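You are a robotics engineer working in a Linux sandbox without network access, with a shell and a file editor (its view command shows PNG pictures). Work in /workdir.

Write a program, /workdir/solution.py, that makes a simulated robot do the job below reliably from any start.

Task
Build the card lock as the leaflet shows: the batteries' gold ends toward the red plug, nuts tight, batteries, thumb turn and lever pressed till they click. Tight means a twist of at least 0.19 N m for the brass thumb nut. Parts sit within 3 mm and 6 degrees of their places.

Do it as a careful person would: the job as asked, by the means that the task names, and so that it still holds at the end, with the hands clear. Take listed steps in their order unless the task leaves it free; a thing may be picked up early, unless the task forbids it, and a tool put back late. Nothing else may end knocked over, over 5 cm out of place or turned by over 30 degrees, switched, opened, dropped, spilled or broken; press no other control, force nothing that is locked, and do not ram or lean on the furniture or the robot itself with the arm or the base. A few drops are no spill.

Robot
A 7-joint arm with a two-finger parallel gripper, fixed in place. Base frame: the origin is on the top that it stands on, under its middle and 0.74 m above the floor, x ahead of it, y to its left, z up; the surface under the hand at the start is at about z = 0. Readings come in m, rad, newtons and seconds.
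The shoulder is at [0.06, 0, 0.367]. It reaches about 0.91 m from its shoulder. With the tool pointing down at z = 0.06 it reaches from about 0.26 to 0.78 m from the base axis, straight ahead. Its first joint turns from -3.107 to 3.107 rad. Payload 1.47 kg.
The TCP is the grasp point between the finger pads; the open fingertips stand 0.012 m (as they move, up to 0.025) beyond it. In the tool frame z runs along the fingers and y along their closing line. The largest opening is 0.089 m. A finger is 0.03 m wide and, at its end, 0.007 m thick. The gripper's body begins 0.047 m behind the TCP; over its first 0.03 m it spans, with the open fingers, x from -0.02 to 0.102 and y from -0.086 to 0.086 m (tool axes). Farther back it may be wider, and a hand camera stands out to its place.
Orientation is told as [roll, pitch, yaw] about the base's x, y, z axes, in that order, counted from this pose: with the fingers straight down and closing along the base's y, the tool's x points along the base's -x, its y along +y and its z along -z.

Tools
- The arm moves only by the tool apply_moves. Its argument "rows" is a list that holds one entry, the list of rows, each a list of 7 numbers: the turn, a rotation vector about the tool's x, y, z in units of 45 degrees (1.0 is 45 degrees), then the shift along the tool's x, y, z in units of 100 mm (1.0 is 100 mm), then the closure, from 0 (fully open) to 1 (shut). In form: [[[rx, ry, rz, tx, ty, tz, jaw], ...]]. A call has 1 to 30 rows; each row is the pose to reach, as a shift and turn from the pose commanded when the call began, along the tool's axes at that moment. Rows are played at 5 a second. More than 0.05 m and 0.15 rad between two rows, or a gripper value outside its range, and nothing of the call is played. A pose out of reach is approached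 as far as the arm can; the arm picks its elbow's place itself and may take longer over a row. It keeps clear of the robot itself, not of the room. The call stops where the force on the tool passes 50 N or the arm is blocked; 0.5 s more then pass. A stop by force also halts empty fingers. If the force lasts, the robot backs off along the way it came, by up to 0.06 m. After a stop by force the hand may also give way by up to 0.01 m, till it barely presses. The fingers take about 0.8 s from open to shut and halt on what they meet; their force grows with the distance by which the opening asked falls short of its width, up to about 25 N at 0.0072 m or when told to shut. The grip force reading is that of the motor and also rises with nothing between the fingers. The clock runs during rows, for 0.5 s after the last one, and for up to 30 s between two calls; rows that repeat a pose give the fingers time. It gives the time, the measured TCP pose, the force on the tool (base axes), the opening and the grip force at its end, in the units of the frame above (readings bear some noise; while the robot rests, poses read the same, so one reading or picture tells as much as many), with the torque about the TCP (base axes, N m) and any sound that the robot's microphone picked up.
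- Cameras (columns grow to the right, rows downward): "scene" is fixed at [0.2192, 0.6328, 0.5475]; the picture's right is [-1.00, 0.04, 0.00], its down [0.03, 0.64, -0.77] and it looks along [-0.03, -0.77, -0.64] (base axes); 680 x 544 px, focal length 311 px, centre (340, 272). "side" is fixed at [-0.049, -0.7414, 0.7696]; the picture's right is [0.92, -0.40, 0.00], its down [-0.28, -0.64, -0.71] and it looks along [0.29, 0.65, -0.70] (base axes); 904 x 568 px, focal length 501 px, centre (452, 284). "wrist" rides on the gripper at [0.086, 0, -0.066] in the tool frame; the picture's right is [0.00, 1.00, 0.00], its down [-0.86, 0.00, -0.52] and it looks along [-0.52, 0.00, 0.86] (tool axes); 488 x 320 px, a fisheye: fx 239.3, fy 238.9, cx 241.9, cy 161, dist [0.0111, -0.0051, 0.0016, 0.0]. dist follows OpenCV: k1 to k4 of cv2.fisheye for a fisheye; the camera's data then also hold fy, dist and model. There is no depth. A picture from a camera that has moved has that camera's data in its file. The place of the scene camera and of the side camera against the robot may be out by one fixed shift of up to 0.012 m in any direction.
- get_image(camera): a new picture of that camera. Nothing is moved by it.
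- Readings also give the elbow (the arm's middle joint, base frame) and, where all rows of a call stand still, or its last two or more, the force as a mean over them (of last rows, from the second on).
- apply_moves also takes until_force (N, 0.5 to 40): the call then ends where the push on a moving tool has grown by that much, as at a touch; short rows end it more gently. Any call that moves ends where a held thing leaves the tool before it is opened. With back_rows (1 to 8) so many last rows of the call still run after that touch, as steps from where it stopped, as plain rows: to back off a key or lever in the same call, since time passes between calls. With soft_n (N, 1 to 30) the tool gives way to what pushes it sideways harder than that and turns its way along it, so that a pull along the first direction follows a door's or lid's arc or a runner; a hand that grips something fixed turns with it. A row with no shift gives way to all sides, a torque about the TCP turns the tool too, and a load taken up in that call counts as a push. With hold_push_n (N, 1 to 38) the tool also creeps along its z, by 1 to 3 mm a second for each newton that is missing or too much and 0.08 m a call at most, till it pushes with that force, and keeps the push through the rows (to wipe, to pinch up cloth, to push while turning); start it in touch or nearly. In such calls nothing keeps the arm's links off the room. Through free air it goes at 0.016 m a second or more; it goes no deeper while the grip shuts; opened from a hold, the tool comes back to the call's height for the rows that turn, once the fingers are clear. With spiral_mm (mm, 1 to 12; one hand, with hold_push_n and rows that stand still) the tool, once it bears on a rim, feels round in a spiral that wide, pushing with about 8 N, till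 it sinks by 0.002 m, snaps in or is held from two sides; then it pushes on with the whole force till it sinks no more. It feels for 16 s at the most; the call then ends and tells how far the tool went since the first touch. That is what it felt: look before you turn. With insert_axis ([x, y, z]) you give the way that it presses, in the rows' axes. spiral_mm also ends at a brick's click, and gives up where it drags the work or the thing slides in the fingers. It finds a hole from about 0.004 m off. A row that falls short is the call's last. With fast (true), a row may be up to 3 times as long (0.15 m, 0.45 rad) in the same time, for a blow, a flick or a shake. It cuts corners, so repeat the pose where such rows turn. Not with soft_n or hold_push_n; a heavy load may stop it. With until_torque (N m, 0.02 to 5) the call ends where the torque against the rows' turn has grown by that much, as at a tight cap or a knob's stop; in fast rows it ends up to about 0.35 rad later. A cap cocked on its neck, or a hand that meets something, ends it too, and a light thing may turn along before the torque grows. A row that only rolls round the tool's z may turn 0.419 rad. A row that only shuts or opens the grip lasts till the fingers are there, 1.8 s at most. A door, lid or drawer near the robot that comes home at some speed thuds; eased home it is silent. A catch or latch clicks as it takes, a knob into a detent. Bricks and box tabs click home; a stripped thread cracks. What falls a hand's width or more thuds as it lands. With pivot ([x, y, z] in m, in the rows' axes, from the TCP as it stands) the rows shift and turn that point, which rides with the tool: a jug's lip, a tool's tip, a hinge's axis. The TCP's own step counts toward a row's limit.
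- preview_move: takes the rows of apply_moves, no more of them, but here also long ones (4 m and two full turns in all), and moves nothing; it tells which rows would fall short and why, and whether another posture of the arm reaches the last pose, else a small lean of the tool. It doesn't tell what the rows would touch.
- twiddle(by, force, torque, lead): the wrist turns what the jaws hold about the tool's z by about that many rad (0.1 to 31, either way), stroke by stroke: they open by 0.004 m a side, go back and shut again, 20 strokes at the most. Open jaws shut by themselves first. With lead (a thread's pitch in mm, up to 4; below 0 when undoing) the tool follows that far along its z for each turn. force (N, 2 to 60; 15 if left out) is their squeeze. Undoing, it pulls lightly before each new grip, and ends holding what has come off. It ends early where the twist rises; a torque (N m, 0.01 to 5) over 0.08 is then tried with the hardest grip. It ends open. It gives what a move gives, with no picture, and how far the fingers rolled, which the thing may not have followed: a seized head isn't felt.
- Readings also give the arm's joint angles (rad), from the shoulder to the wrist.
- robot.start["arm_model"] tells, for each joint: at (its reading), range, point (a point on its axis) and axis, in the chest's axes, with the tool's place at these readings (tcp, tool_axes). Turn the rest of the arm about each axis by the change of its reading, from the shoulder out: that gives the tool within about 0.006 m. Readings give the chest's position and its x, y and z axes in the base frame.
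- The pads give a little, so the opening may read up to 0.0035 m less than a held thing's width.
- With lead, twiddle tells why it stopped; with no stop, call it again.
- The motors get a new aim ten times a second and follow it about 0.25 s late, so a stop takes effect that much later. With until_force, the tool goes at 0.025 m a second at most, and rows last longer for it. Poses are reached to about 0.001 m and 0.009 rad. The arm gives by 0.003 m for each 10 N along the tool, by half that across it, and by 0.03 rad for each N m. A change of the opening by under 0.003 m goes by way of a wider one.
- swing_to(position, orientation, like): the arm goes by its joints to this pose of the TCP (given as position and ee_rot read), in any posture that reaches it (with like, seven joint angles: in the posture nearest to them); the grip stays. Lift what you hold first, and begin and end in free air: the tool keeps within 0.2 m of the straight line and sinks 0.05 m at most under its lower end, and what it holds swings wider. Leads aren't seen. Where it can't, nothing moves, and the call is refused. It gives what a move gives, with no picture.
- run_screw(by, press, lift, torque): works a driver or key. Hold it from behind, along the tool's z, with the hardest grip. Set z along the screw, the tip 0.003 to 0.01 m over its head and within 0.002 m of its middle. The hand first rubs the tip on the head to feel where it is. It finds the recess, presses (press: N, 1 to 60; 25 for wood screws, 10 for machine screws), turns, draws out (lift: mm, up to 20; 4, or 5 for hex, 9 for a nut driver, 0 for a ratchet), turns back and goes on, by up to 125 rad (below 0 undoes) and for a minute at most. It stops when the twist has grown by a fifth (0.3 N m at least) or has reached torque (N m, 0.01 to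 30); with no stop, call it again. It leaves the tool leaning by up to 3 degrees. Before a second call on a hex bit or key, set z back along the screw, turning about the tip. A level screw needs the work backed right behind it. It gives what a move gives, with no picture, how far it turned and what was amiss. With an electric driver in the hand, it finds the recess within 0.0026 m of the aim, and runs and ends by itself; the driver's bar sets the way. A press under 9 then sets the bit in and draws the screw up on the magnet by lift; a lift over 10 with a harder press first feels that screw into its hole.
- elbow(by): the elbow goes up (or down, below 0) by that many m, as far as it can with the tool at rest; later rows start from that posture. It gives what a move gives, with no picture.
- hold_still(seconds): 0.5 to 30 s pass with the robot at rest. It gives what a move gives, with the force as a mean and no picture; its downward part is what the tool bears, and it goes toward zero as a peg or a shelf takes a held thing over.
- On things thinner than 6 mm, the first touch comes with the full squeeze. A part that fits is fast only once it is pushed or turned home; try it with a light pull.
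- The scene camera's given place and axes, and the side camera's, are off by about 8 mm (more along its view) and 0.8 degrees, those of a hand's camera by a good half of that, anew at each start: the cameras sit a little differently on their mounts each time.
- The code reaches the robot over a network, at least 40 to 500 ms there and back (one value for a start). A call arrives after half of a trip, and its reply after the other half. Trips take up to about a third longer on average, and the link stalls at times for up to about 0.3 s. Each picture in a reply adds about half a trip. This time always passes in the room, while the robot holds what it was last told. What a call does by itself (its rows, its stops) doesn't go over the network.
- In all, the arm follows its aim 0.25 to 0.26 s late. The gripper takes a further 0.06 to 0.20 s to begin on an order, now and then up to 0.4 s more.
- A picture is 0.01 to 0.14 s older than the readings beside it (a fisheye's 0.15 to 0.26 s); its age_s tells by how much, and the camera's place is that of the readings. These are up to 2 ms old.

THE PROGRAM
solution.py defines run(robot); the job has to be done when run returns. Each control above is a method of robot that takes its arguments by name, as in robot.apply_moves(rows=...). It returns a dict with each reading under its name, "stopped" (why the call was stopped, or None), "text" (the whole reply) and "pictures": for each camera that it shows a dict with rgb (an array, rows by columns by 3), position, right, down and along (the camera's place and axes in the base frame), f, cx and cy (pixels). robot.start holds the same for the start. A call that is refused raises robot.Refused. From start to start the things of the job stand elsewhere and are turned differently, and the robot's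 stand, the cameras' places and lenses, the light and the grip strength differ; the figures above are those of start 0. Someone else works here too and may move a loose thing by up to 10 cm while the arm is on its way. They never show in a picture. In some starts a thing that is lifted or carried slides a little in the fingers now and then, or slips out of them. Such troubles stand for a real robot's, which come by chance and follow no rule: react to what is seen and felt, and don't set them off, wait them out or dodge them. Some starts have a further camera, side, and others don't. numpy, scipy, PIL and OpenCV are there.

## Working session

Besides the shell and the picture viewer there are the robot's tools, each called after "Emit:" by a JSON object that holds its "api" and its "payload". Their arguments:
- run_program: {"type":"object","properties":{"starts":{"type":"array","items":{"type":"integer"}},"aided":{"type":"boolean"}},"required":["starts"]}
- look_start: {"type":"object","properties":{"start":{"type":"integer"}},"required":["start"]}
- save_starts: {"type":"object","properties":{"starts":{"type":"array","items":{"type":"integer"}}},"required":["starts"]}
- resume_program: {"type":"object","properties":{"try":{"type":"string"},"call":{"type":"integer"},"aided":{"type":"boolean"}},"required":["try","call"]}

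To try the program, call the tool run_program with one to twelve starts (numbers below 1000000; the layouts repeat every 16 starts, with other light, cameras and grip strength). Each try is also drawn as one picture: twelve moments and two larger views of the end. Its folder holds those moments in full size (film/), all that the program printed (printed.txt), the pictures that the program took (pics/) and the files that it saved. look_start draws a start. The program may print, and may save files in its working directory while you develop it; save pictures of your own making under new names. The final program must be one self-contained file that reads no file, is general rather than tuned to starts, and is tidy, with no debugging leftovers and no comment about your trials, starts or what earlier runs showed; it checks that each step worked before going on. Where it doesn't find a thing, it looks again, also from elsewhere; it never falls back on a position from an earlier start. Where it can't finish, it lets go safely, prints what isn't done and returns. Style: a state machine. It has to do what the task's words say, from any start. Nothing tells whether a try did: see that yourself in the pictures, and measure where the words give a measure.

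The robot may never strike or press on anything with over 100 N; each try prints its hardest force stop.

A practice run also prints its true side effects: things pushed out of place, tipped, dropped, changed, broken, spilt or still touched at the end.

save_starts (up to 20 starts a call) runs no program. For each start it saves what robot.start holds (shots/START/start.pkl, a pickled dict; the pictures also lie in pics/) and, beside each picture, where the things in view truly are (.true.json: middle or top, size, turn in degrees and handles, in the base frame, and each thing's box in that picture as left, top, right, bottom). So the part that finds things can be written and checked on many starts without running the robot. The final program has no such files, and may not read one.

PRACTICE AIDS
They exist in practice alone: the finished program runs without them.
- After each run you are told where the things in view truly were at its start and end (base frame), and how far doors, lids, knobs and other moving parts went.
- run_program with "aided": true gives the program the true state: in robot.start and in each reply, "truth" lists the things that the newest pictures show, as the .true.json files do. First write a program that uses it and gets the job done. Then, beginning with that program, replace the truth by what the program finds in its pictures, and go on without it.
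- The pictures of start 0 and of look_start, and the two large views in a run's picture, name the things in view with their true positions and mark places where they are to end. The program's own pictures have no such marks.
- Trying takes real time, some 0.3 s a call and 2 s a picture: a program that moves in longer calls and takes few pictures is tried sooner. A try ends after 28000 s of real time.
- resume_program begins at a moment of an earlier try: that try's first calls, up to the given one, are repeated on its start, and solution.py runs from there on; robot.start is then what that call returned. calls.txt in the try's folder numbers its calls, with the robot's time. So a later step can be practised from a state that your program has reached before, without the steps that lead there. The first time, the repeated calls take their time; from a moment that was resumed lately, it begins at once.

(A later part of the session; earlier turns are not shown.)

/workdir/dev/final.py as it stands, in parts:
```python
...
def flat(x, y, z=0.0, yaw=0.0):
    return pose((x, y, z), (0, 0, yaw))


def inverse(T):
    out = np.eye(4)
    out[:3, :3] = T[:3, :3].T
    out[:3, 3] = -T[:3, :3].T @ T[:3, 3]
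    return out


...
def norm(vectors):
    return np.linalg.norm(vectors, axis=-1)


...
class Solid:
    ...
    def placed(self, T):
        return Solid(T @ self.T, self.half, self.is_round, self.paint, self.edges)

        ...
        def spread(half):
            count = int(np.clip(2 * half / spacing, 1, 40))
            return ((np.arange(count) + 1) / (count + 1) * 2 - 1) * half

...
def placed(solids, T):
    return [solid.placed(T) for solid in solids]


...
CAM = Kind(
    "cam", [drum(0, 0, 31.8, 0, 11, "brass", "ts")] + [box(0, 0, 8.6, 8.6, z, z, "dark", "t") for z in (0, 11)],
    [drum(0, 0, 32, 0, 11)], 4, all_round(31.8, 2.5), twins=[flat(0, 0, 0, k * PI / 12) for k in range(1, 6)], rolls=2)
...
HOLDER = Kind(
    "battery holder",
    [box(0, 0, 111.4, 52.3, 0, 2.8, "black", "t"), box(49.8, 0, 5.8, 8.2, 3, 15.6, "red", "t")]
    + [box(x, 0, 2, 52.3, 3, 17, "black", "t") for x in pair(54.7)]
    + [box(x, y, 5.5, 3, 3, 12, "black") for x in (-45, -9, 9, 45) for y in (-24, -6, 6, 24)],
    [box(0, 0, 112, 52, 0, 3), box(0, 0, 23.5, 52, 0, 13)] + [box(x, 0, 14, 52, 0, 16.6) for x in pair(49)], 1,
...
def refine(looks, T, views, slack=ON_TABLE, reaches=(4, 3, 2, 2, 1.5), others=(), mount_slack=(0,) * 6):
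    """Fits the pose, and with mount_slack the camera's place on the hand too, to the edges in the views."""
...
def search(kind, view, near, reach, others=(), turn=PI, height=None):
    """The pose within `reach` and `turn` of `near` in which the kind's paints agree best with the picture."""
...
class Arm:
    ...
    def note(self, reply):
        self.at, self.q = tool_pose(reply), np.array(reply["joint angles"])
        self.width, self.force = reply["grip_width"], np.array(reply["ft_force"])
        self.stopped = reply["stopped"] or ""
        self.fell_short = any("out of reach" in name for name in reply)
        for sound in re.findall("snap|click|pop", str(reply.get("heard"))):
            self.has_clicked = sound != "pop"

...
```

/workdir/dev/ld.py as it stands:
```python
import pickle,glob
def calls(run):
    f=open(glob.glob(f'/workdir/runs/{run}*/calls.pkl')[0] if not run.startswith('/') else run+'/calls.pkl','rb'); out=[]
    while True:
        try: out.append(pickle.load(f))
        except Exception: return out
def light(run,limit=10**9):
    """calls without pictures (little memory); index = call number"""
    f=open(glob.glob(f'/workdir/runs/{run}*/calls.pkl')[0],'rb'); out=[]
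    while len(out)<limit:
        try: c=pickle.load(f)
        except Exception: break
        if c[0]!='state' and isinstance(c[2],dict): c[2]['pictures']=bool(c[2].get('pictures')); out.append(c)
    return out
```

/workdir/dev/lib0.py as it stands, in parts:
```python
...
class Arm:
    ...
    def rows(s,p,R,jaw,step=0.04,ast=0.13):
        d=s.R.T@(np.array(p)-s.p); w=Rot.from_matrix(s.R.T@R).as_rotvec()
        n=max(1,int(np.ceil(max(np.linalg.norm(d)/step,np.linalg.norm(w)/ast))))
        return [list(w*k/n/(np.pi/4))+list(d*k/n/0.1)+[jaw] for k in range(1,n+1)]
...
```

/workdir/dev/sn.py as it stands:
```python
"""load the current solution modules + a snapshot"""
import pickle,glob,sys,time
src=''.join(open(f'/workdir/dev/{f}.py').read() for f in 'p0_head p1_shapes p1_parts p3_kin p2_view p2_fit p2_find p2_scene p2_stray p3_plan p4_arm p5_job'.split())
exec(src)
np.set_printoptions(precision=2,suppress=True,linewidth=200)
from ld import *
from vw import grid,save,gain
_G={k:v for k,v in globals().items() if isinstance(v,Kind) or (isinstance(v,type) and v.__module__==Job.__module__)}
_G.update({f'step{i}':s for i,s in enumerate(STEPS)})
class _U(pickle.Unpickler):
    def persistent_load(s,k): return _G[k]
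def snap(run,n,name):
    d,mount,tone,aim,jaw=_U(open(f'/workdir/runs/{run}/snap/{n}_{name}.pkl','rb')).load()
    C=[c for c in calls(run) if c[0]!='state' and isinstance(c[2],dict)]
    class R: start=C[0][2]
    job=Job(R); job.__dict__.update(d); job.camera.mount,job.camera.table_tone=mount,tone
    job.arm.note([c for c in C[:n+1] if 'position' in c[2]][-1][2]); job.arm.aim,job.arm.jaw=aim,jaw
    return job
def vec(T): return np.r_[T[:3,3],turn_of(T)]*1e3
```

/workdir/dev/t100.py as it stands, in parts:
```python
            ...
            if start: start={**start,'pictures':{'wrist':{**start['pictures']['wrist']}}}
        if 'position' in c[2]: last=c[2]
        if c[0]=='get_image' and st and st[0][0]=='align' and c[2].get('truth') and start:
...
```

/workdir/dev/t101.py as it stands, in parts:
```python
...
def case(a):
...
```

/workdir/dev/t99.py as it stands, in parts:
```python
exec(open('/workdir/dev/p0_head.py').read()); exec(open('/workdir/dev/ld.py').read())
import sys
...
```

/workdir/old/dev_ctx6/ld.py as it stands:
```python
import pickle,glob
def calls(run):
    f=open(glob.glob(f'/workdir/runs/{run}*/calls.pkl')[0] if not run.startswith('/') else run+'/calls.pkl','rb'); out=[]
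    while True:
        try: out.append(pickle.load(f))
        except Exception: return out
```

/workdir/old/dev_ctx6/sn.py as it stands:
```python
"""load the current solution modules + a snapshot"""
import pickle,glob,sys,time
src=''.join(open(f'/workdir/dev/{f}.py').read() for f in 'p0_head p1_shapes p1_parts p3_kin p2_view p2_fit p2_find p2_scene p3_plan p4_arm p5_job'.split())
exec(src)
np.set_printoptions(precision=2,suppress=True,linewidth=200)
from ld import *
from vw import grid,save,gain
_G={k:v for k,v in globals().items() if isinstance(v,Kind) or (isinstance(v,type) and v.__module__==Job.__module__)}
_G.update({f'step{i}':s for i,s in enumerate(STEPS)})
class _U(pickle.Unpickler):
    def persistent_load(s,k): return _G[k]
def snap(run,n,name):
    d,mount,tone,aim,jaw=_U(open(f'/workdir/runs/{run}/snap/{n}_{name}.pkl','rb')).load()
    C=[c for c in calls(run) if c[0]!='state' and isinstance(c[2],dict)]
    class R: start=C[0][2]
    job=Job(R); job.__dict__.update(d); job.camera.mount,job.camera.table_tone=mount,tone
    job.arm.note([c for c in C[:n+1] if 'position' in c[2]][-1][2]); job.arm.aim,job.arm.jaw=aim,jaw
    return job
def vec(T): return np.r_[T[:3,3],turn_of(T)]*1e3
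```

```bash
cd /workdir/dev; cat > t102.py <<'E'
exec(open('/workdir/dev/t101.py').read())
R={}
for a in A:
    if a['run']=='025_start48': continue
    c=case(a)
    if c is None: continue
    v,kind,held,off,t=c
    if norm(off)>0.03: continue
    L=placed(kind.looks, held); rows=[]
    for z in (0,0.003,0.006,0.009):
        fit=refine(L, v.tool@flat(0,0,z), [v], (0.0005,0.0003,0.002,0,0,0.1*(kind is CAM)), (4,3,2,1.5))
        rows.append((fit.match,(inverse(v.tool)@fit.T)[2,3]*1e3,fit.count,fit.spread[2]*1e3))
    best=max(rows,key=lambda r:r[0]); R.setdefault(kind.name,[]).append((off[2]*1e3,best[1],best[0],best[3],rows[0][1],rows[0][0]))
    if kind is HOLDER or abs(off[2]*1e3-best[1])>2.6: print(a['run'],a['n'],kind.name,'true',off*1e3,' '.join(f'{z:.1f}:{m:.2f}' for m,z,_,_ in rows))
for k,r in R.items():
    r=np.array(r); e=r[:,1]-r[:,0]; e0=r[:,4]-r[:,0]; print(k,len(r),'err',np.percentile(e,[0,10,50,90,100]),'first',np.percentile(e0,[0,10,50,90,100]),'match',np.percentile(r[:,2],[0,50]),'spread',np.median(r[:,3]).round(2))
E
timeout 560 python3 t102.py
```

```text
025_start49 108 spindle true [ 1.16 -0.4   0.  ] 0.0:0.57 3.0:0.63 6.0:0.62 9.0:0.64
025_start51 356 battery holder true [ 0.58 -0.47 -0.  ] -0.1:0.55 -0.1:0.55 2.2:0.43 11.8:0.45
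025_start51 632 thumb turn true [-0.64 -0.36 -0.09] -3.3:1.00 -1.1:0.94 6.7:0.15 10.2:0.40
025_start52 79 spindle true [0.92 0.4  0.6 ] 0.0:0.59 3.0:0.69 6.0:0.75 9.0:0.78
026_start64 210 battery holder true [ 0.41 -0.1  -0.1 ] 0.8:0.55 0.4:0.45 6.6:0.48 10.0:0.50
026_start65 254 spindle true [ 1.22 -0.2   0.2 ] 0.0:0.55 3.0:0.68 6.0:0.65 9.0:0.57
026_start65 401 battery holder true [ 0.85  0.15 -0.  ] 0.3:0.53 0.8:0.42 4.9:0.40 10.8:0.32
026_start66 138 spindle true [ 0.66 -0.   -0.  ] 0.0:0.55 3.0:0.73 6.0:0.77 9.0:0.79
026_start66 349 battery holder true [0.49 0.4  0.3 ] 0.4:0.57 0.4:0.56 4.7:0.39 10.7:0.48
026_start67 363 spindle true [-0.88  0.1   0.4 ] -0.0:0.61 3.0:0.61 6.0:0.64 9.0:0.71
026_start67 521 battery holder true [ 1.   -0.05  4.2 ] 4.1:0.47 4.8:0.64 4.8:0.64 4.5:0.51
026_start70 104 spindle true [-0.03  0.3   0.3 ] 0.0:0.54 3.0:0.67 6.0:0.64 9.0:0.65
026_start70 270 battery holder true [ 0.27 -0.27 -0.3 ] -0.4:0.57 0.3:0.41 6.2:0.42 11.3:0.45
026_start72 224 battery holder true [ 0.42 -0.35  0.3 ] -0.4:0.63 0.1:0.53 6.2:0.40 11.7:0.52
026_start73 255 battery holder true [0.34 0.25 0.3 ] 0.8:0.53 0.8:0.54 4.5:0.38 10.3:0.47
026_start73 733 lever true [-0.2  -0.18  4.79] 1.5:0.91 1.6:0.92 1.7:0.92 1.9:0.91
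026_start74 97 spindle true [-0.17 -0.    0.4 ] 0.0:0.51 3.0:0.64 6.0:0.61 9.0:0.57
026_start74 250 battery holder true [ 1.16 -0.2   0.1 ] 0.1:0.58 0.1:0.58 5.3:0.37 9.5:0.38
026_start74 440 battery true [-0.67  0.23  2.  ] -0.8:0.65 2.8:0.49 6.3:0.49 9.3:0.53
026_start75 98 spindle true [-0.59  0.35  0.2 ] 0.0:0.62 3.0:0.70 6.0:0.79 9.0:0.84
026_start75 251 battery holder true [-0.3   0.25  1.7 ] 1.2:0.57 0.8:0.51 4.8:0.37 9.8:0.44
026_start76 158 spindle true [-0.54 -0.4  -0.2 ] 0.0:0.83 3.0:0.93 6.0:0.95 9.0:0.96
026_start76 287 battery holder true [0.34 0.42 0.  ] 0.6:0.57 0.6:0.56 2.8:0.38 11.6:0.44
029_start65 164 spindle true [0.22 0.3  0.1 ] 0.0:0.51 3.0:0.64 6.0:0.70 9.0:0.63
029_start65 331 battery holder true [ 0.1  -0.05  0.5 ] 1.2:0.53 1.2:0.43 5.6:0.37 10.1:0.29
029_start67 251 spindle true [ 0.79 -0.3   0.2 ] -0.0:0.84 3.0:0.83 6.0:0.83 9.0:0.89
029_start67 616 battery holder true [-0.03  0.45  0.  ] -0.1:0.70 -0.3:0.46 4.4:0.42 10.7:0.44
029_start67 764 battery true [-0.35 -0.46  2.3 ] -0.4:0.78 0.4:0.75 6.1:0.51 9.8:0.47
029_start68 105 spindle true [-0.17  0.1   0.1 ] 0.0:0.43 3.0:0.57 6.0:0.71 9.0:0.76
029_start68 238 battery holder true [0.4  0.05 0.9 ] -0.2:0.60 -0.2:0.43 4.6:0.37 10.6:0.36
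029_start69 125 spindle true [ 0.1  -0.35  0.2 ] 0.0:0.55 3.0:0.69 6.0:0.69 9.0:0.76
029_start69 261 battery holder true [ 0.11 -0.02  1.1 ] -0.6:0.54 0.6:0.60 4.7:0.39 11.4:0.41
033_start100 105 spindle true [ 0.06  0.15 -0.  ] 0.0:0.69 3.0:0.65 6.0:0.79 9.0:0.83
033_start100 285 battery holder true [0.18 0.25 1.  ] 0.3:0.66 0.3:0.65 5.4:0.43 12.4:0.49
033_start103 99 spindle true [0.41 0.   0.4 ] -0.0:0.70 3.0:0.80 6.0:0.79 9.0:0.81
033_start103 203 battery holder true [ 0.68 -0.1   0.4 ] 0.0:0.55 0.1:0.54 2.6:0.39 11.1:0.39
033_start109 109 spindle true [-0.72 -0.24 -0.2 ] 0.0:0.64 3.0:0.76 6.0:0.82 9.0:0.88
033_start109 247 battery holder true [ 0.85 -0.3   6.2 ] 1.5:0.43 5.7:0.54 6.1:0.65 6.1:0.65
033_start109 304 battery holder true [ 7.46 -0.48 -3.36] 0.0:0.58 1.8:0.59 4.4:0.49 13.1:0.63
033_start109 622 battery true [ 0.36 -0.14  2.6 ] -0.3:0.85 -0.2:0.85 4.9:0.32 9.3:0.28
033_start110 124 spindle true [-0.11 -0.2   0.  ] 0.0:1.00 3.0:1.00 6.0:1.00 9.0:0.99
033_start110 260 battery holder true [ 0.12 -0.25  0.2 ] -1.2:0.57 -0.4:0.62 4.2:0.40 11.0:0.45
033_start114 334 battery holder true [ 0.81 -0.15  0.4 ] -0.1:0.55 -0.0:0.55 3.4:0.38 11.8:0.41
033_start98 140 spindle true [ 0.44  0.3  -0.2 ] 0.0:0.73 3.0:0.67 6.0:0.81 9.0:0.80
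033_start98 320 battery holder true [ 0.25 -0.25  0.1 ] -0.1:0.63 0.3:0.63 4.3:0.38 11.5:0.41
033_start99 235 battery holder true [0.18 0.2  7.1 ] 1.9:0.38 3.0:0.35 7.7:0.50 7.7:0.50
033_start99 292 battery holder true [ 4.83  0.29 -0.08] -1.6:0.53 3.5:0.53 4.9:0.52 9.4:0.39
033_start99 381 battery holder true [-0.79 -0.3   0.3 ] -0.2:0.54 -0.8:0.44 4.2:0.37 9.3:0.34
motor unit 26 err [-2.08 -0.91  0.48  1.46  1.73] first [-0.92 -0.11  0.6   1.44  1.69] match [0.71 0.78] spread 0.21
spindle 26 err [-0.2  -0.05  6.05  9.    9.2 ] first [-0.6 -0.4 -0.1  0.2  0.5] match [0.64 0.82] spread 2.0
cam 24 err [-2.04 -1.4  -0.74 -0.24  0.71] first [-2.04 -1.4  -0.75 -0.29  0.71] match [0.83 0.96] spread 0.19
reader board 24 err [-2.13 -1.49 -0.31  0.33  0.85] first [-2.13 -1.49 -0.32  0.27  0.8 ] match [0.67 0.81] spread 0.17
battery holder 25 err [-1.09 -0.65 -0.09  0.81 16.42] first [-5.22 -1.58 -0.17  0.66  3.4 ] match [0.5  0.57] spread 0.07
battery 85 err [-2.85 -1.42 -0.58  0.35  1.72] first [-2.85 -1.47 -0.69 -0.06  0.62] match [0.59 0.75] spread 0.27
cover 22 err [-2.45 -2.36 -1.45 -0.26  0.02] first [-2.45 -2.34 -1.45 -0.24  0.01] match [0.6  0.79] spread 0.05
nut 36 err [-1.75 -1.33 -0.5   0.51  1.46] first [-1.75 -1.28 -0.52  0.42  1.46] match [0.64 0.72] spread 0.29
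thumb turn 16 err [-3.18 -1.43 -0.13  0.24  0.56] first [-3.18 -1.43 -0.14  0.22  0.56] match [0.58 0.97] spread 0.36
lever 17 err [-3.2  -2.22 -1.41  0.18  0.48] first [-3.31 -2.24 -1.38  0.18  0.48] match [0.57 0.83] spread 0.16
```

```bash
cd /workdir; python3 - <<'E'
import re,glob,collections,numpy as np
np.set_printoptions(precision=1,suppress=True,linewidth=200)
D=collections.defaultdict(list);S=collections.defaultdict(list)
for f in sorted(glob.glob('runs/029*/log.txt')+glob.glob('runs/03*/log.txt')):
    last=None;kind=None;st=None
    for l in open(f):
        m=re.match(r'#\d+ (\w+) (.*) t\d+ r',l)
        if m:
            if st=='insert' and m[1] in('release','centre','tighten') and last is not None: D[kind].append(last)
            st,kind=m[1],m[2]; continue
        m=re.search(r' d\[(.*?)\]',l)
        if m: last=float(m[1].split()[2])
        m=re.match(r' +seat ([\d.-]+) \[(.*?)\] click (\w+)',l)
        if m: S[kind].append((float(m[1]),*map(float,m[2].split()),m[3]=='True',f[5:17]))
for k in D: print(k,np.sort(D[k]))
for k in S:
    print(k,'cert',np.sort([r[0] for r in S[k]])[:12]*10,'z',np.sort([r[3] for r in S[k] if r[0]>.4]))
E
```

```text
motor unit [-0.2 -0.1 -0.1 -0.1  0.   0.  -0.   0.2  0.3  0.4  0.4]
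spindle [-0.4 -0.2 -0.1 -0.1 -0.   0.1  0.1  0.2  0.2  0.3  1.1]
cam [-0.3 -0.2 -0.2  0.  -0.   0.   0.1  0.1  0.2  0.2  0.4]
reader board [-0.7 -0.3 -0.1 -0.   0.   0.1  0.2  0.2  0.2  0.2  0.3]
battery holder [-3.9 -1.  -0.2 -0.   0.1  0.1  0.3  0.5  0.7  1.   3.1]
battery [0.9 1.8 1.9 2.3 4.7 4.7 4.7 4.7 4.7 4.8 4.8 4.8 4.8 4.9 4.9 4.9 4.9 4.9 5.  5.  5.  5.1 5.1 5.1 5.2 5.2 5.2 5.3 5.3 5.3 5.3 5.4 5.4 5.6 5.6 5.6 5.7 6.1 6.1 6.1 6.1 6.8]
cover [-0.   0.  -0.   0.1  0.1  0.1  0.4  0.4  0.5  0.6  1.   1.2  1.3  1.8  2.   2.2  2.6  2.6  3.1]
nut [5.6 5.8 6.  6.  6.  6.1 6.2 6.2 6.2 6.3 6.3 6.3 6.4 6.4 6.4]
thumb turn [0.1 0.1 0.1 0.1 0.2 0.4 1.1 3.7]
lever [0.1 0.4 1.9 2.2 2.7 3.  3.3]
motor unit cert [ 8.6  9.3  9.4  9.4  9.4  9.5  9.6  9.8  9.8 10.  10.2] z [-0.7 -0.2 -0.1 -0.1 -0.   0.1  0.1  0.1  0.3  0.3  0.5]
spindle cert [5.2 5.9 5.9 5.9 6.  6.2 6.4 6.4 6.8 7.5 7.7] z [-0. -0. -0. -0. -0. -0. -0. -0. -0. -0. -0.]
cam cert [ 8.5  9.1  9.1  9.5  9.5  9.6  9.7  9.7  9.7  9.9 10. ] z [-0.8 -0.4 -0.4 -0.3 -0.   0.1  0.1  0.2  0.3  0.8  0.9]
reader board cert [ 9.   9.   9.4  9.7  9.9 10.2 10.2 10.2 10.3 10.4 10.5] z [0.1 0.3 0.3 0.3 0.3 0.3 0.5 0.5 0.5 0.6 1.3]
battery holder cert [6.9 7.8 8.3 8.3 8.4 8.4 8.9 9.  9.2 9.2 9.4] z [-1.6 -1.2 -1.2 -1.2 -1.  -1.  -0.8 -0.6 -0.5 -0.3  2.8]
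battery cert [0.3 6.8 7.9 8.  8.  8.2 8.4 8.5 8.6 8.7 8.8 8.8] z [-3.5 -3.5 -3.1 -2.9 -2.9 -2.8 -2.8 -2.6 -1.  -0.8 -0.6 -0.5 -0.1 -0.1 -0.   0.1  0.1  0.1  0.3  0.4  0.4  0.4  0.4  0.4  0.4  0.4  0.5  0.5  0.5  0.5  0.6  0.6  0.7  0.7  0.8  0.8  0.8  0.9  0.9
  0.9  0.9  0.9  0.9  1.   1.1  1.2  1.4]
cover cert [10.1 10.2 10.2 10.3 10.4 10.4 10.4 10.4 10.5 10.5 10.5 10.5] z [0. 0. 0. 0. 0. 0. 0. 0. 0. 0. 0. 0. 0. 0. 0. 0. 0. 0. 0.]
nut cert [ 9.9  9.9 10.  10.2 10.2 10.3 10.3 10.3 10.3 10.4 10.4 10.4] z [-1.  -0.8 -0.8 -0.3 -0.1 -0.   0.1  0.3  0.3  0.4  0.5  0.9  0.9  0.9]
thumb turn cert [7.8 7.9 7.9 7.9 8.  8.  8.3 8.5] z [-0.6 -0.5 -0.3  0.1  0.2  0.2  0.5  0.7]
lever cert [ 9.7  9.7  9.9 10.1 10.2 10.4 10.4] z [-0.2 -0.   0.1  0.1  0.3  0.3  0.4]
```

```bash
cd /workdir/dev; cat > t103.py <<'E'
exec(open('/workdir/dev/ld.py').read())
import sys
C=light(sys.argv[1],int(sys.argv[3])+1)
for n in range(int(sys.argv[2]),int(sys.argv[3])+1):
    nm,kw,r,tag,_=C[n]; print(n,nm,tag,{k:(v if k!='rows' else (len(v[0]),[round(x,4) for x in v[0][-1]])) for k,v in kw.items()}); print('   ',r['text'].replace('\n',' | ')[:700] if len(sys.argv)>4 else (r.get('position'),r.get('ft_force'),r.get('stopped')))
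E
timeout 200 python3 t103.py 033_start100 286 288 v; ls ../runs/033_start100; cat ../runs/033_start100/printed.txt | tail; cat ../runs/033_start109/printed.txt | tail -3; grep -l "passed its limit" ../runs/0[23]*/log.txt | wc -l;  grep -h -B3 "passed its limit" ../runs/0[23]*/log.txt | grep "^#\|passed" | cut -c1-120
```

```text
286 apply_moves ('lower', 'battery holder', 10) {'rows': (4, [-0.002, 0.0, 0.0022, 0.0007, 0.0019, 0.08, 1.0]), 'until_force': 5.0}
    time: 478.4 | position: [0.276, -0.0751, 0.0873] | ee_rot: [-0.002, 0.0, 1.571] | ft_force: [0.2, 0.3, 0.3] | wrist_torque: [0.0, 0.0, -0.01] | grip_width: 0.051 | grip_force: 27.8 | joint angles: [-0.26, -0.077, -0.094, 3.084, -0.052, 0.133, 1.269] | elbow: [0.0899, -0.0085, 0.6625] | joints allow a turn about the tool's z of: [1.92, -5.061] | chest position: [-0.0002, 0.0002, 0.3669] | chest axes: [[1.0, 0.0, 0.0], [0.0, 1.0, 0.0], [0.0, 0.0, 1.0]]
287 apply_moves ('lower', 'battery holder', 10) {'rows': (3, [-0.0016, 0.0, -0.0003, 0.0014, -0.0002, 0.048, 1.0]), 'until_force': 5.0}
    time: 479.6 | position: [0.2753, -0.0755, 0.0813] | ee_rot: [-0.002, 0.0, 1.573] | ft_force: [0.0, 0.1, -0.1] | wrist_torque: [-0.02, -0.02, 0.02] | grip_width: 0.051 | grip_force: 27.9 | joint angles: [-0.251, -0.035, -0.098, 3.081, -0.035, 0.094, 1.255] | elbow: [0.0975, -0.0183, 0.6617] | joints allow a turn about the tool's z of: [1.92, -4.538] | chest position: [-0.0002, 0.0002, 0.3669] | chest axes: [[1.0, 0.0, 0.0], [0.0, 1.0, 0.0], [0.0, 0.0, 1.0]]
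288 apply_moves ('insert', 'battery holder', 10) {'rows': (10, [-0.0013, -0.0, 0.0018, -0.0021, -0.0061, 0.1304, 1.0]), 'until_force': 4.5}
    time: 481.9 | position: [0.2763, -0.0759, 0.0723] | ee_rot: [0.0, 0.0, 1.571] | ft_force: [-0.6, 0.3, 0.0] | wrist_torque: [0.06, -0.03, 0.02] | grip_width: 0.051 | grip_force: 27.9 | joint angles: [-0.243, 0.031, -0.077, 3.068, 0.052, 0.042, 1.199] | elbow: [0.1176, -0.0195, 0.6585] | joints allow a turn about the tool's z of: [2.793, -5.236] | chest position: [-0.0002, 0.0002, 0.3669] | chest axes: [[1.0, 0.0, 0.0], [0.0, 1.0, 0.0001], [0.0, -0.0001, 1.0]] | stops so far: 1, the hardest at 50 N | stopped in row 8: the force on the tool passed its limit at 50 N (the readings are from after the stop); the commanded pose is now the measured one
calls.pkl
calls.txt
film
film.png
log.txt
pics
printed.txt
snap
solution.py
Setback: the part slipped out of the fingers
The lock is built.
Setback: the cover doesn't go on
TIME CAP
Not done: battery not clicked, battery not clicked, cover not fitted, nut not fitted, nut not fitted, thumb turn not fitted, lever not fitted
8
    #71 t154 z81.2 F[ 0. -1. -0.] w25.8 d[5.7 0.2 2.5] r[-0. -7. -3.] stopped in row 6: the force on the tool passed its
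#183 bring battery holder t342 r269
    #185 t346 z110.8 F[ 1. -1. -0.] w51.8 d[ 13.2 -30.   39.5] r[  4. -14.  79.] the force on the tool passed its limit 
  SETBACK the arm was stopped: the force on the tool passed its limit at 50 N (the readings are from after the stop); th
#225 recover battery holder t436 r349
#225 set_down battery holder t436 r350
    #226 t439 z110.2 F[ 2. -0.  4.] w52.1 d[ 18.2 -26.2  39.4] r[  18.   -1. -109.] the force on the tool passed its lim
  SETBACK the arm was stopped: the force on the tool passed its limit at 50 N (the readings are from after the stop); th
#250 bring battery holder t473 r382
    #253 t480 z110.5 F[0. 2. 1.] w51.1 d[ 13.7 -28.1  38.4] r[  2. -12. -80.] the force on the tool passed its limit at 
  SETBACK the arm was stopped: the force on the tool passed its limit at 50 N (the readings are from after the stop); th
#360 bring battery holder t693 r583
    #363 t700 z110.5 F[-1. -1.  1.] w52.0 d[ 14.4 -29.7  40. ] r[  4. -14. -74.] the force on the tool passed its limit 
  SETBACK the arm was stopped: the force on the tool passed its limit at 50 N (the readings are from after the stop); th
#402 recover battery holder t792 r675
#402 set_down battery holder t792 r675
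    #403 t796 z108.1 F[ 0. -1. -1.] w52.1 d[ 28.4 -25.5  37.9] r[ 68.  -3. 549.] the force on the tool passed its limit 
  SETBACK the arm was stopped: the force on the tool passed its limit at 50 N (the readings are from after the stop); th
    #473 t931 z110.6 F[-1. -1.  1.] w51.4 d[ 13.9 -29.   39.5] r[  1.  -9. -83.] the force on the tool passed its limit 
  SETBACK the arm was stopped: the force on the tool passed its limit at 50 N (the readings are from after the stop); th
#591 bring battery holder t1156 r976
    #594 t1164 z111.0 F[ 1. -0.  0.] w52.2 d[ 14.  -29.1  40.2] r[  5.  -9. -78.] the force on the tool passed its limit
  SETBACK the arm was stopped: the force on the tool passed its limit at 50 N (the readings are from after the stop); th
    #704 t1385 z110.5 F[-1.  1.  1.] w52.0 d[ 13.6 -28.5  39.4] r[  1. -14. -83.] the force on the tool passed its limit
  SETBACK the arm was stopped: the force on the tool passed its limit at 50 N (the readings are from after the stop); th
#726 bring battery holder t1418 r1175
    #728 t1423 z112.1 F[3. 1. 0.] w51.2 d[ 15.1 -32.8  41.4] r[ -1. -11. 317.] the force on the tool passed its limit at
  SETBACK the arm was stopped: the force on the tool passed its limit at 50 N (the readings are from after the stop); th
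    #797 t1559 z110.5 F[2. 2. 4.] w51.9 d[ 14.4 -31.   40.7] r[  2.  -9. -90.] the force on the tool passed its limit at
  SETBACK the arm was stopped: the force on the tool passed its limit at 50 N (the readings are from after the stop); th
    #274 t473 z70.0 F[ 0.  0. -0.] w52.0 d[-1.  -0.5  1.9] r[ 5.  2. -9.] stopped in row 6: the force on the tool passed
#185 approach battery holder t334 r391
#193 take battery holder t347 r403
#196 set_down battery holder t353 r409
    #200 t362 z25.0 F[ 0. -0. -1.] w50.9 d[-457.1  -15.5  -51.3] r[  0.  -0. 311.] stopped in row 10: the force on the t
    #259 t416 z69.8 F[-4. -5. 40.] w51.9 d[-0.7 -0.4  1. ] r[  2.  -0. -15.] stopped in row 6: the force on the tool pas
#420 hunt battery t707 r721
#420 inspect battery t707 r721
#420 hunt battery t707 r721
    #422 t711 z241.6 F[ 1. -1.  2.] w88.9 the force on the tool passed its limit at 57 N (the readings are from after th
  SETBACK the arm was stopped: the force on the tool passed its limit at 57 N (the readings are from after the stop); th
#285 lower battery holder t477 r646
#287 insert battery holder t480 r650
    #288 t482 z72.3 F[-1.  0.  0.] w51.0 d[0.6 0.3 1. ] r[-0. -0.  0.] stopped in row 8: the force on the tool passed it
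    #379 t741 z85.1 F[-1. -1.  4.] w0.1 stopped in row 7: the force on the tool passed its limit at 50 N (the readings a
    #633 t1315 z82.2 F[0. 0. 0.] w0.1 stopped in row 8: the force on the tool passed its limit at 50 N (the readings are
    #721 t1516 z85.0 F[1. 0. 1.] w0.0 stopped in row 7: the force on the tool passed its limit at 50 N (the readings are
#743 survey thumb turn t1580 r2567
#743 choose thumb turn t1580 r2567
#745 approach thumb turn t1615 r2585
    #749 t1622 z81.6 F[-7. -1. -3.] w83.5 stopped in row 3: the force on the tool passed its limit at 50 N (the readings
  SETBACK the hand was stopped: stopped in row 3: the force on the tool passed its limit at 50 N (the readings are from 
```

```bash
cd /workdir; grep "SETBACK\|found\|pinch\|DROP\|seat\|passed" runs/033_start106/log.txt | cut -c1-170 | head -60; echo; grep "SETBACK\|found\|pinch\|DROP\|seat\|passed" runs/033_start111/log.txt | cut -c1-170 | head -90
```

```text
  SETBACK the fingers closed to 49 mm on the motor unit
  DROP motor unit [133. 206. 136.] 18.0
  SETBACK dropped on purpose
    found [180d v1851 e81 c0.73 d0.00] [ 76. 194.   9.] n 3 next [140d v2001 e68 c0.64 d0.27] TRUE (180, array([2. , 0. , 0.2]))
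    pinch w26 cost 10.4 lean [18. 65.] lands 98.0
    pinch w26 cost 10.4 lean [18. 65.] lands 98.0
    found [90d v1661 e196 c0.94 d-0.30] [-328.  233.   21.] n 3 next [180d v1746 e-42 c0.35 d0.00] TRUE (90, array([-0.6, -0.7, -0. ]))
    pinch w26 cost 2.2 lean [19. 65.] lands 6.0
    pinch w26 cost 2.2 lean [19. 65.] lands 6.0
    found [0d v3081 e227 c1.00 d-0.30] [-575.  159.    9.] n 3 next [180d v3140 e188 c1.01 d0.00] TRUE (0, array([-0.5,  0.6,  0.2]))
  DROP lever [-259.   44.  138.] 29.0
  SETBACK dropped on purpose
    found [0d v9056 e182 c0.69 d0.00] [-236.   39.   24.] n 6 next [55d v6600 e95 c0.57 d0.15] TRUE (0, array([ 1.5, -3.2, -0. ]))
  DROP cam [-479.  -28.  144.] 25.0
  SETBACK dropped on purpose
    found [0d v2063 e166 c1.05 d0.00] [-490.  -10.    5.] n 3 next [90d v1388 e-23 c0.43 d0.00] TRUE (180, array([ 0.4, -0.2, -0.5]))
  DROP spindle [ 70.  59. 142.] 8.0
  SETBACK dropped on purpose
    found [86d v272 e17 c0.51 d0.15] [ 15. 103.  17.] n 3 next [61d v239 e19 c0.51 d0.15] TRUE (90, array([-12.8, -32.4, -13.6]))
    found [89d v693 e24 c0.58 d0.55] [130. 108.  19.] n 3 next [0d v117 e-49 c0.17 d0.00] TRUE (90, array([  -8.4, -147.5,  -11.8]))
    pinch w47 cost 10.4 lean [8. 6.] lands 90.0
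  SETBACK the hand was stopped: stopped in row 7: the force on the tool changed by as much as was asked; the commanded pose now lies on the row's line, as far along as th
    found [88d v121 e2 c0.38 d0.15] [-552.  -55.    6.] n 3 next [68d v-137 e-4 c0.31 d0.38] TRUE (90, array([-170.9,  534.7,  -24.9]))
    found [88d v248 e18 c0.51 d0.15] [ 33. 105.  22.] n 3 next [0d v-135 e-7 c0.23 d0.00] TRUE (90, array([-11. , -50. ,  -9.3]))
    found [55d v74 e20 c0.46 d0.15] [238. -37.  23.] n 3 next [0d v63 e-13 c0.31 d0.00] TRUE (90, array([-153.6, -255.5,   -8. ]))
    found [75d v409 e7 c0.45 d0.15] [191.  -8.  13.] n 6 next [0d v-362 e-4 c0.20 d0.00] TRUE (90, array([-124.6, -207.7,  -17.8]))
    found [89d v569 e45 c0.65 d0.55] [102. 107.  18.] n 3 next [0d v-293 e-16 c0.09 d0.00] TRUE (90, array([  -9.3, -119.5,  -13.1]))
    pinch w46 cost 10.2 lean [8. 1.] lands 90.0
  SETBACK the hand was stopped: stopped in row 7: the force on the tool changed by as much as was asked; the commanded pose now lies on the row's line, as far along as th
    found [90d v205 e28 c0.57 d0.15] [ 12. 103.  19.] n 3 next [63d v315 e9 c0.45 d0.15] TRUE (90, array([-12.9, -28.6, -12.2]))
    pinch w47 cost 10.5 lean [ 7. 64.] lands 90.0
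  SETBACK the hand was stopped: stopped in row 7: the force on the tool changed by as much as was asked; the commanded pose now lies on the row's line, as far along as th
    found [90d v154 e31 c0.57 d0.15] [ 24. 105.  22.] n 3 next [69d v240 e9 c0.45 d0.15] TRUE (90, array([-11.4, -41.2,  -9.4]))
    pinch w46 cost 10.9 lean [19.  2.] lands 90.0
  SETBACK the fingers closed to 0 mm on the spindle
    found [89d v298 e26 c0.59 d0.55] [ 33. 103.  13.] n 3 next [0d v40 e-20 c0.27 d0.00] TRUE (90, array([-15.2, -22.2, -18.3]))
    pinch w46 cost 10.3 lean [3. 3.] lands 90.0
  SETBACK the hand was stopped: stopped in row 5: the force on the tool changed by as much as was asked; the commanded pose now lies on the row's line, as far along as th
    found [89d v198 e26 c0.55 d0.15] [ 21. 103.  13.] n 3 next [55d v223 e9 c0.44 d0.15] TRUE (90, array([-14.7,  -9.8, -18.2]))
    pinch w46 cost 10.2 lean [8. 5.] lands 90.0
  SETBACK the hand was stopped: stopped in row 5: the force on the tool changed by as much as was asked; the commanded pose now lies on the row's line, as far along as th
    found [90d v235 e33 c0.61 d0.15] [ 27. 104.  14.] n 3 next [0d v-50 e-28 c0.17 d0.00] TRUE (90, array([-14.2, -16.7, -17.3]))
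    pinch w46 cost 10.3 lean [ 1. 13.] lands 90.0
  SETBACK the hand was stopped: stopped in row 6: the force on the tool changed by as much as was asked; the commanded pose now lies on the row's line, as far along as th
    found [54d v143 e1 c0.42 d0.15] [265. -17.  19.] n 3 next [90d v-937 e15 c0.27 d0.00] TRUE (90, array([-136.4, -253.9,  -12.3]))
    found [72d v138 e29 c0.55 d0.15] [ 66. 108.  20.] n 3 next [89d v193 e4 c0.41 d0.48] TRUE (90, array([-11.3, -54.8, -10.6]))
    pinch w11 cost 3.6 lean [30. 54.] lands 0.0
  SETBACK the fingers closed to 0 mm on the spindle
    found [46d v31 e2 c0.37 d0.56] [254. -16.  14.] n 3 next [0d v-81 e8 c0.35 d0.00] TRUE (90, array([-140.7, -244.1,  -16.6]))
    found [45d v152 e9 c0.46 d0.15] [238. -33.  20.] n 3 next [0d v52 e-16 c0.30 d0.00] TRUE (90, array([-157.7, -227.9,  -10.9]))
    found [83d v1369 e-5 c0.52 d0.55] [170. 156.  18.] n 3 next [0d v314 e-37 c0.33 d0.00] TRUE (90, array([  31.8, -160. ,  -13. ]))
    found [80d v673 e30 c0.53 d0.16] [-122.   62.    8.] n 6 next [0d v287 e13 c0.46 d0.00] TRUE (90, array([-62. , 131.9, -23.2]))
    pinch w47 cost 10.7 lean [ 3. 59.] lands 90.0
  SETBACK the fingers closed to 0 mm on the spindle
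    found [3d v21 e-26 c0.27 d0.31] [-249.  122.   31.] n 3 next [53d v26 e-42 c0.19 d0.38] TRUE (90, array([ -1.8, 259.1,  -0.5]))
    found [87d v1364 e2 c0.55 d0.55] [170. 156.  20.] n 3 next [0d v291 e-46 c0.29 d0.00] TRUE (90, array([  31.5, -160.4,  -11.5]))
    pinch w9 cost 2.8 lean [42. 68.] lands 0.0
  SETBACK the hand was stopped: stopped in row 5: the force on the tool changed by as much as was asked; the commanded pose now lies on the row's line, as far along as th
  DROP cover [-460.   61.  123.] 11.0
  SETBACK dropped on purpose

    pinch w16 cost 1.6 lean [32. 32.] lands 0.0
  SETBACK a pose was out of reach
  SETBACK a pose was out of reach
  SETBACK a pose was out of reach
  SETBACK a pose was out of reach
  SETBACK a pose was out of reach
  SETBACK a pose was out of reach
  SETBACK a pose was out of reach
  SETBACK a pose was out of reach
  SETBACK a pose was out of reach
  SETBACK a pose was out of reach
  SETBACK a pose was out of reach
  DROP spindle [188. 204. 143.] 34.0
  SETBACK dropped on purpose
    found [89d v1005 e60 c0.81 d0.15] [ 37. 186.   5.] n 3 next [0d v221 e-8 c0.45 d0.00] TRUE (90, array([-199.3,   97.8,    0.8]))
    pinch w46 cost 10.4 lean [14. 10.] lands 90.0
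  SETBACK the hand was stopped: stopped in row 3: the force on the tool changed by as much as was asked; the commanded pose now lies on the row's line, as far along as th
    found [87d v511 e12 c0.48 d0.15] [-328.  183.    5.] n 3 next [70d v517 e14 c0.49 d0.33] TRUE (90, array([-202.1,  462.8,    1.2]))
    found [77d v1295 e43 c0.72 d0.15] [ 40. 192.  10.] n 3 next [0d v209 e-13 c0.41 d0.00] TRUE (90, array([-192.8,   95.4,    6.3]))
    pinch w46 cost 10.5 lean [13. 39.] lands 90.0
  SETBACK the fingers closed to 0 mm on the spindle
    found [57d v218 e16 c0.47 d0.15] [-325.  183.   16.] n 3 next [82d v490 e-23 c0.31 d0.15] TRUE (90, array([-202. ,  459.8,   12.4]))
    found [90d v829 e34 c0.53 d0.47] [127.  63.  10.] n 6 next [0d v282 e5 c0.46 d0.00] TRUE (90, array([-321.8,    8. ,    6.4]))
    pinch w46 cost 10.6 lean [ 8. 63.] lands 90.0
  SETBACK the hand was stopped: stopped in row 3: the force on the tool changed by as much as was asked; the commanded pose now lies on the row's line, as far along as th
    found [86d v393 e-4 c0.40 d0.34] [-324.  174.   11.] n 3 next [0d v-15 e-10 c0.30 d0.00] TRUE (90, array([-211.2,  459.3,    6.7]))
    found [87d v838 e42 c0.55 d0.40] [133.  63.  11.] n 6 next [0d v316 e13 c0.47 d0.00] TRUE (90, array([-322.3,    2.5,    7.3]))
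    pinch w47 cost 10.4 lean [ 2. 45.] lands 90.0
  SETBACK the hand was stopped: stopped in row 5: the force on the tool changed by as much as was asked; the commanded pose now lies on the row's line, as far along as th
    found [90d v481 e59 c0.83 d0.15] [  9. 204.   6.] n 3 next [0d v51 e-22 c0.28 d0.00] TRUE (90, array([-181. ,  126.5,    2.2]))
    pinch w47 cost 10.7 lean [ 4. 45.] lands 90.0
  SETBACK the fingers closed to 0 mm on the spindle
    found [85d v394 e16 c0.48 d0.15] [-326.  185.    7.] n 3 next [52d v351 e12 c0.48 d0.51] TRUE (90, array([-200.5,  461.2,    3.3]))
    found [75d v1021 e0 c0.55 d0.15] [186.  92.  11.] n 3 next [0d v362 e-33 c0.39 d0.00] TRUE (90, array([-292.8,  -51.4,    6.7]))
    pinch w47 cost 10.4 lean [11. 37.] lands 90.0
  SETBACK the hand was stopped: stopped in row 7: the force on the tool changed by as much as was asked; the commanded pose now lies on the row's line, as far along as th
    found [71d v432 e-5 c0.39 d0.42] [-325.  174.    9.] n 3 next [89d v440 e-12 c0.35 d0.15] TRUE (90, array([-210.9,  460.1,    4.5]))
    found [89d v1418 e99 c0.75 d0.55] [25. 95. 25.] n 6 next [0d v258 e6 c0.44 d0.00] TRUE (90, array([-290.5,  110.3,   20.7]))
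    pinch w9 cost 3.2 lean [46. 47.] lands 0.0
  SETBACK the fingers closed to 0 mm on the spindle
    found [89d v927 e22 c0.53 d0.50] [165.  93.  11.] n 6 next [0d v305 e-46 c0.30 d0.00] TRUE (90, array([-291.6,  -29.6,    7.1]))
    pinch w8 cost 2.5 lean [46. 50.] lands 0.0
  SETBACK the hand was stopped: stopped in row 3: the force on the tool changed by as much as was asked; the commanded pose now lies on the row's line, as far along as th
    found [90d v618 e5 c0.43 d0.15] [53. 97. 17.] n 6 next [0d v164 e-25 c0.31 d0.00] TRUE (90, array([-288.4,   82.3,   13.3]))
    found [0d v-37 e8 c0.37 d0.00] [-323.  167.   23.] n 3 next [82d v461 e-4 c0.40 d0.15] TRUE (90, array([-218.4,  458.1,   19. ]))
    found [90d v1407 e19 c0.57 d0.55] [171.  96.  24.] n 6 next [72d v1301 e-16 c0.45 d0.55] TRUE (90, array([-288.9,  -35.8,   20.5]))
    pinch w8 cost 2.6 lean [48. 48.] lands 0.0
  SETBACK the fingers closed to 0 mm on the spindle
    found [70d v409 e-2 c0.40 d0.64] [-325.  174.    7.] n 3 next [89d v401 e-9 c0.36 d0.15] TRUE (90, array([-211.5,  460.3,    2.6]))
    found [0d v79 e3 c0.41 d0.00] [268. -17.  23.] n 3 next [50d v17 e5 c0.38 d0.15] TRUE (90, array([-402.1, -133.1,   19. ]))
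    found [90d v745 e19 c0.57 d0.00] [194.  98.   4.] n 3 next [0d v163 e-25 c0.34 d0.00] TRUE (90, array([-287.2,  -58.7,   -0. ]))
    pinch w46 cost 9.9 lean [1. 1.] lands 90.0
  SETBACK the hand was stopped: stopped in row 3: the force on the tool changed by as much as was asked; the commanded pose now lies on the row's line, as far along as th
  DROP motor unit [ -3. -43. 133.] 39.0
  SETBACK dropped on purpose
    found [180d v-617 e-10 c0.29 d0.00] [-332.  187.    9.] n 3 next [90d v-293 e-20 c0.27 d0.00] TRUE (0, array([414.5, 304.7,   0.2]))
    found [0d v2051 e189 c0.96 d0.00] [ -27. -228.    9.] n 3 next [180d v2109 e30 c0.59 d0.00] TRUE (0, array([-0.2,  0.2,  0.2]))
    pinch w42 cost 0.7 lean [2. 2.] lands 0.0
  SETBACK the fingers closed to 0 mm on the motor unit
    pinch w42 cost 1.2 lean [5. 5.] lands 0.0
    pinch w26 cost 2.6 lean [62. 62.] lands 0.0
    pinch w26 cost 2.6 lean [62. 62.] lands 0.0
    found [0d v3100 e226 c0.99 d-0.30] [ 124. -267.    9.] n 3 next [180d v3080 e179 c0.98 d0.00] TRUE (0, array([ 0.2, -0. ,  0.2]))
  DROP cam [ 24.  49. 119.] 2.0
  SETBACK dropped on purpose
    found [0d v6117 e299 c1.09 d0.00] [26. 49. 50.] n 6 next [90d v3788 e-32 c0.50 d0.00] TRUE (0, array([-0.3,  0. ,  0.5]))
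  DROP cover [211.  10. 142.] 5.0
  SETBACK dropped on purpose
    found [18d v31804 e414 c1.11 d0.15] [271.  25.  23.] n 3 next [0d v32057 e96 c0.66 d0.00] TRUE (18, array([-0.1,  0.1,  0.7]))
    pinch w61 cost 0.9 lean [18.  2.] lands 0.0
    pinch w61 cost 0.9 lean [18.  2.] lands 0.0
  SETBACK no way to put the cover down
    pinch w61 cost 0.9 lean [18.  2.] lands 0.0
  SETBACK no way to put the cover down
    pinch w61 cost 0.9 lean [18.  2.] lands 0.0
  SETBACK no way to put the cover down
    pinch w61 cost 0.9 lean [18.  2.] lands 0.0
  SETBACK no way to put the cover down
    pinch w61 cost 0.9 lean [18.  2.] lands 0.0
  SETBACK no way to put the cover down
    pinch w61 cost 0.9 lean [18.  2.] lands 0.0
  SETBACK no way to put the cover down
    pinch w61 cost 0.9 lean [18.  2.] lands 0.0
  SETBACK no way to put the cover down
    pinch w61 cost 0.9 lean [18.  2.] lands 0.0
  SETBACK no way to put the cover down
    pinch w61 cost 0.9 lean [18.  2.] lands 0.0
  SETBACK no way to put the cover down
    pinch w61 cost 0.9 lean [18.  2.] lands 0.0
  SETBACK no way to put the cover down
```

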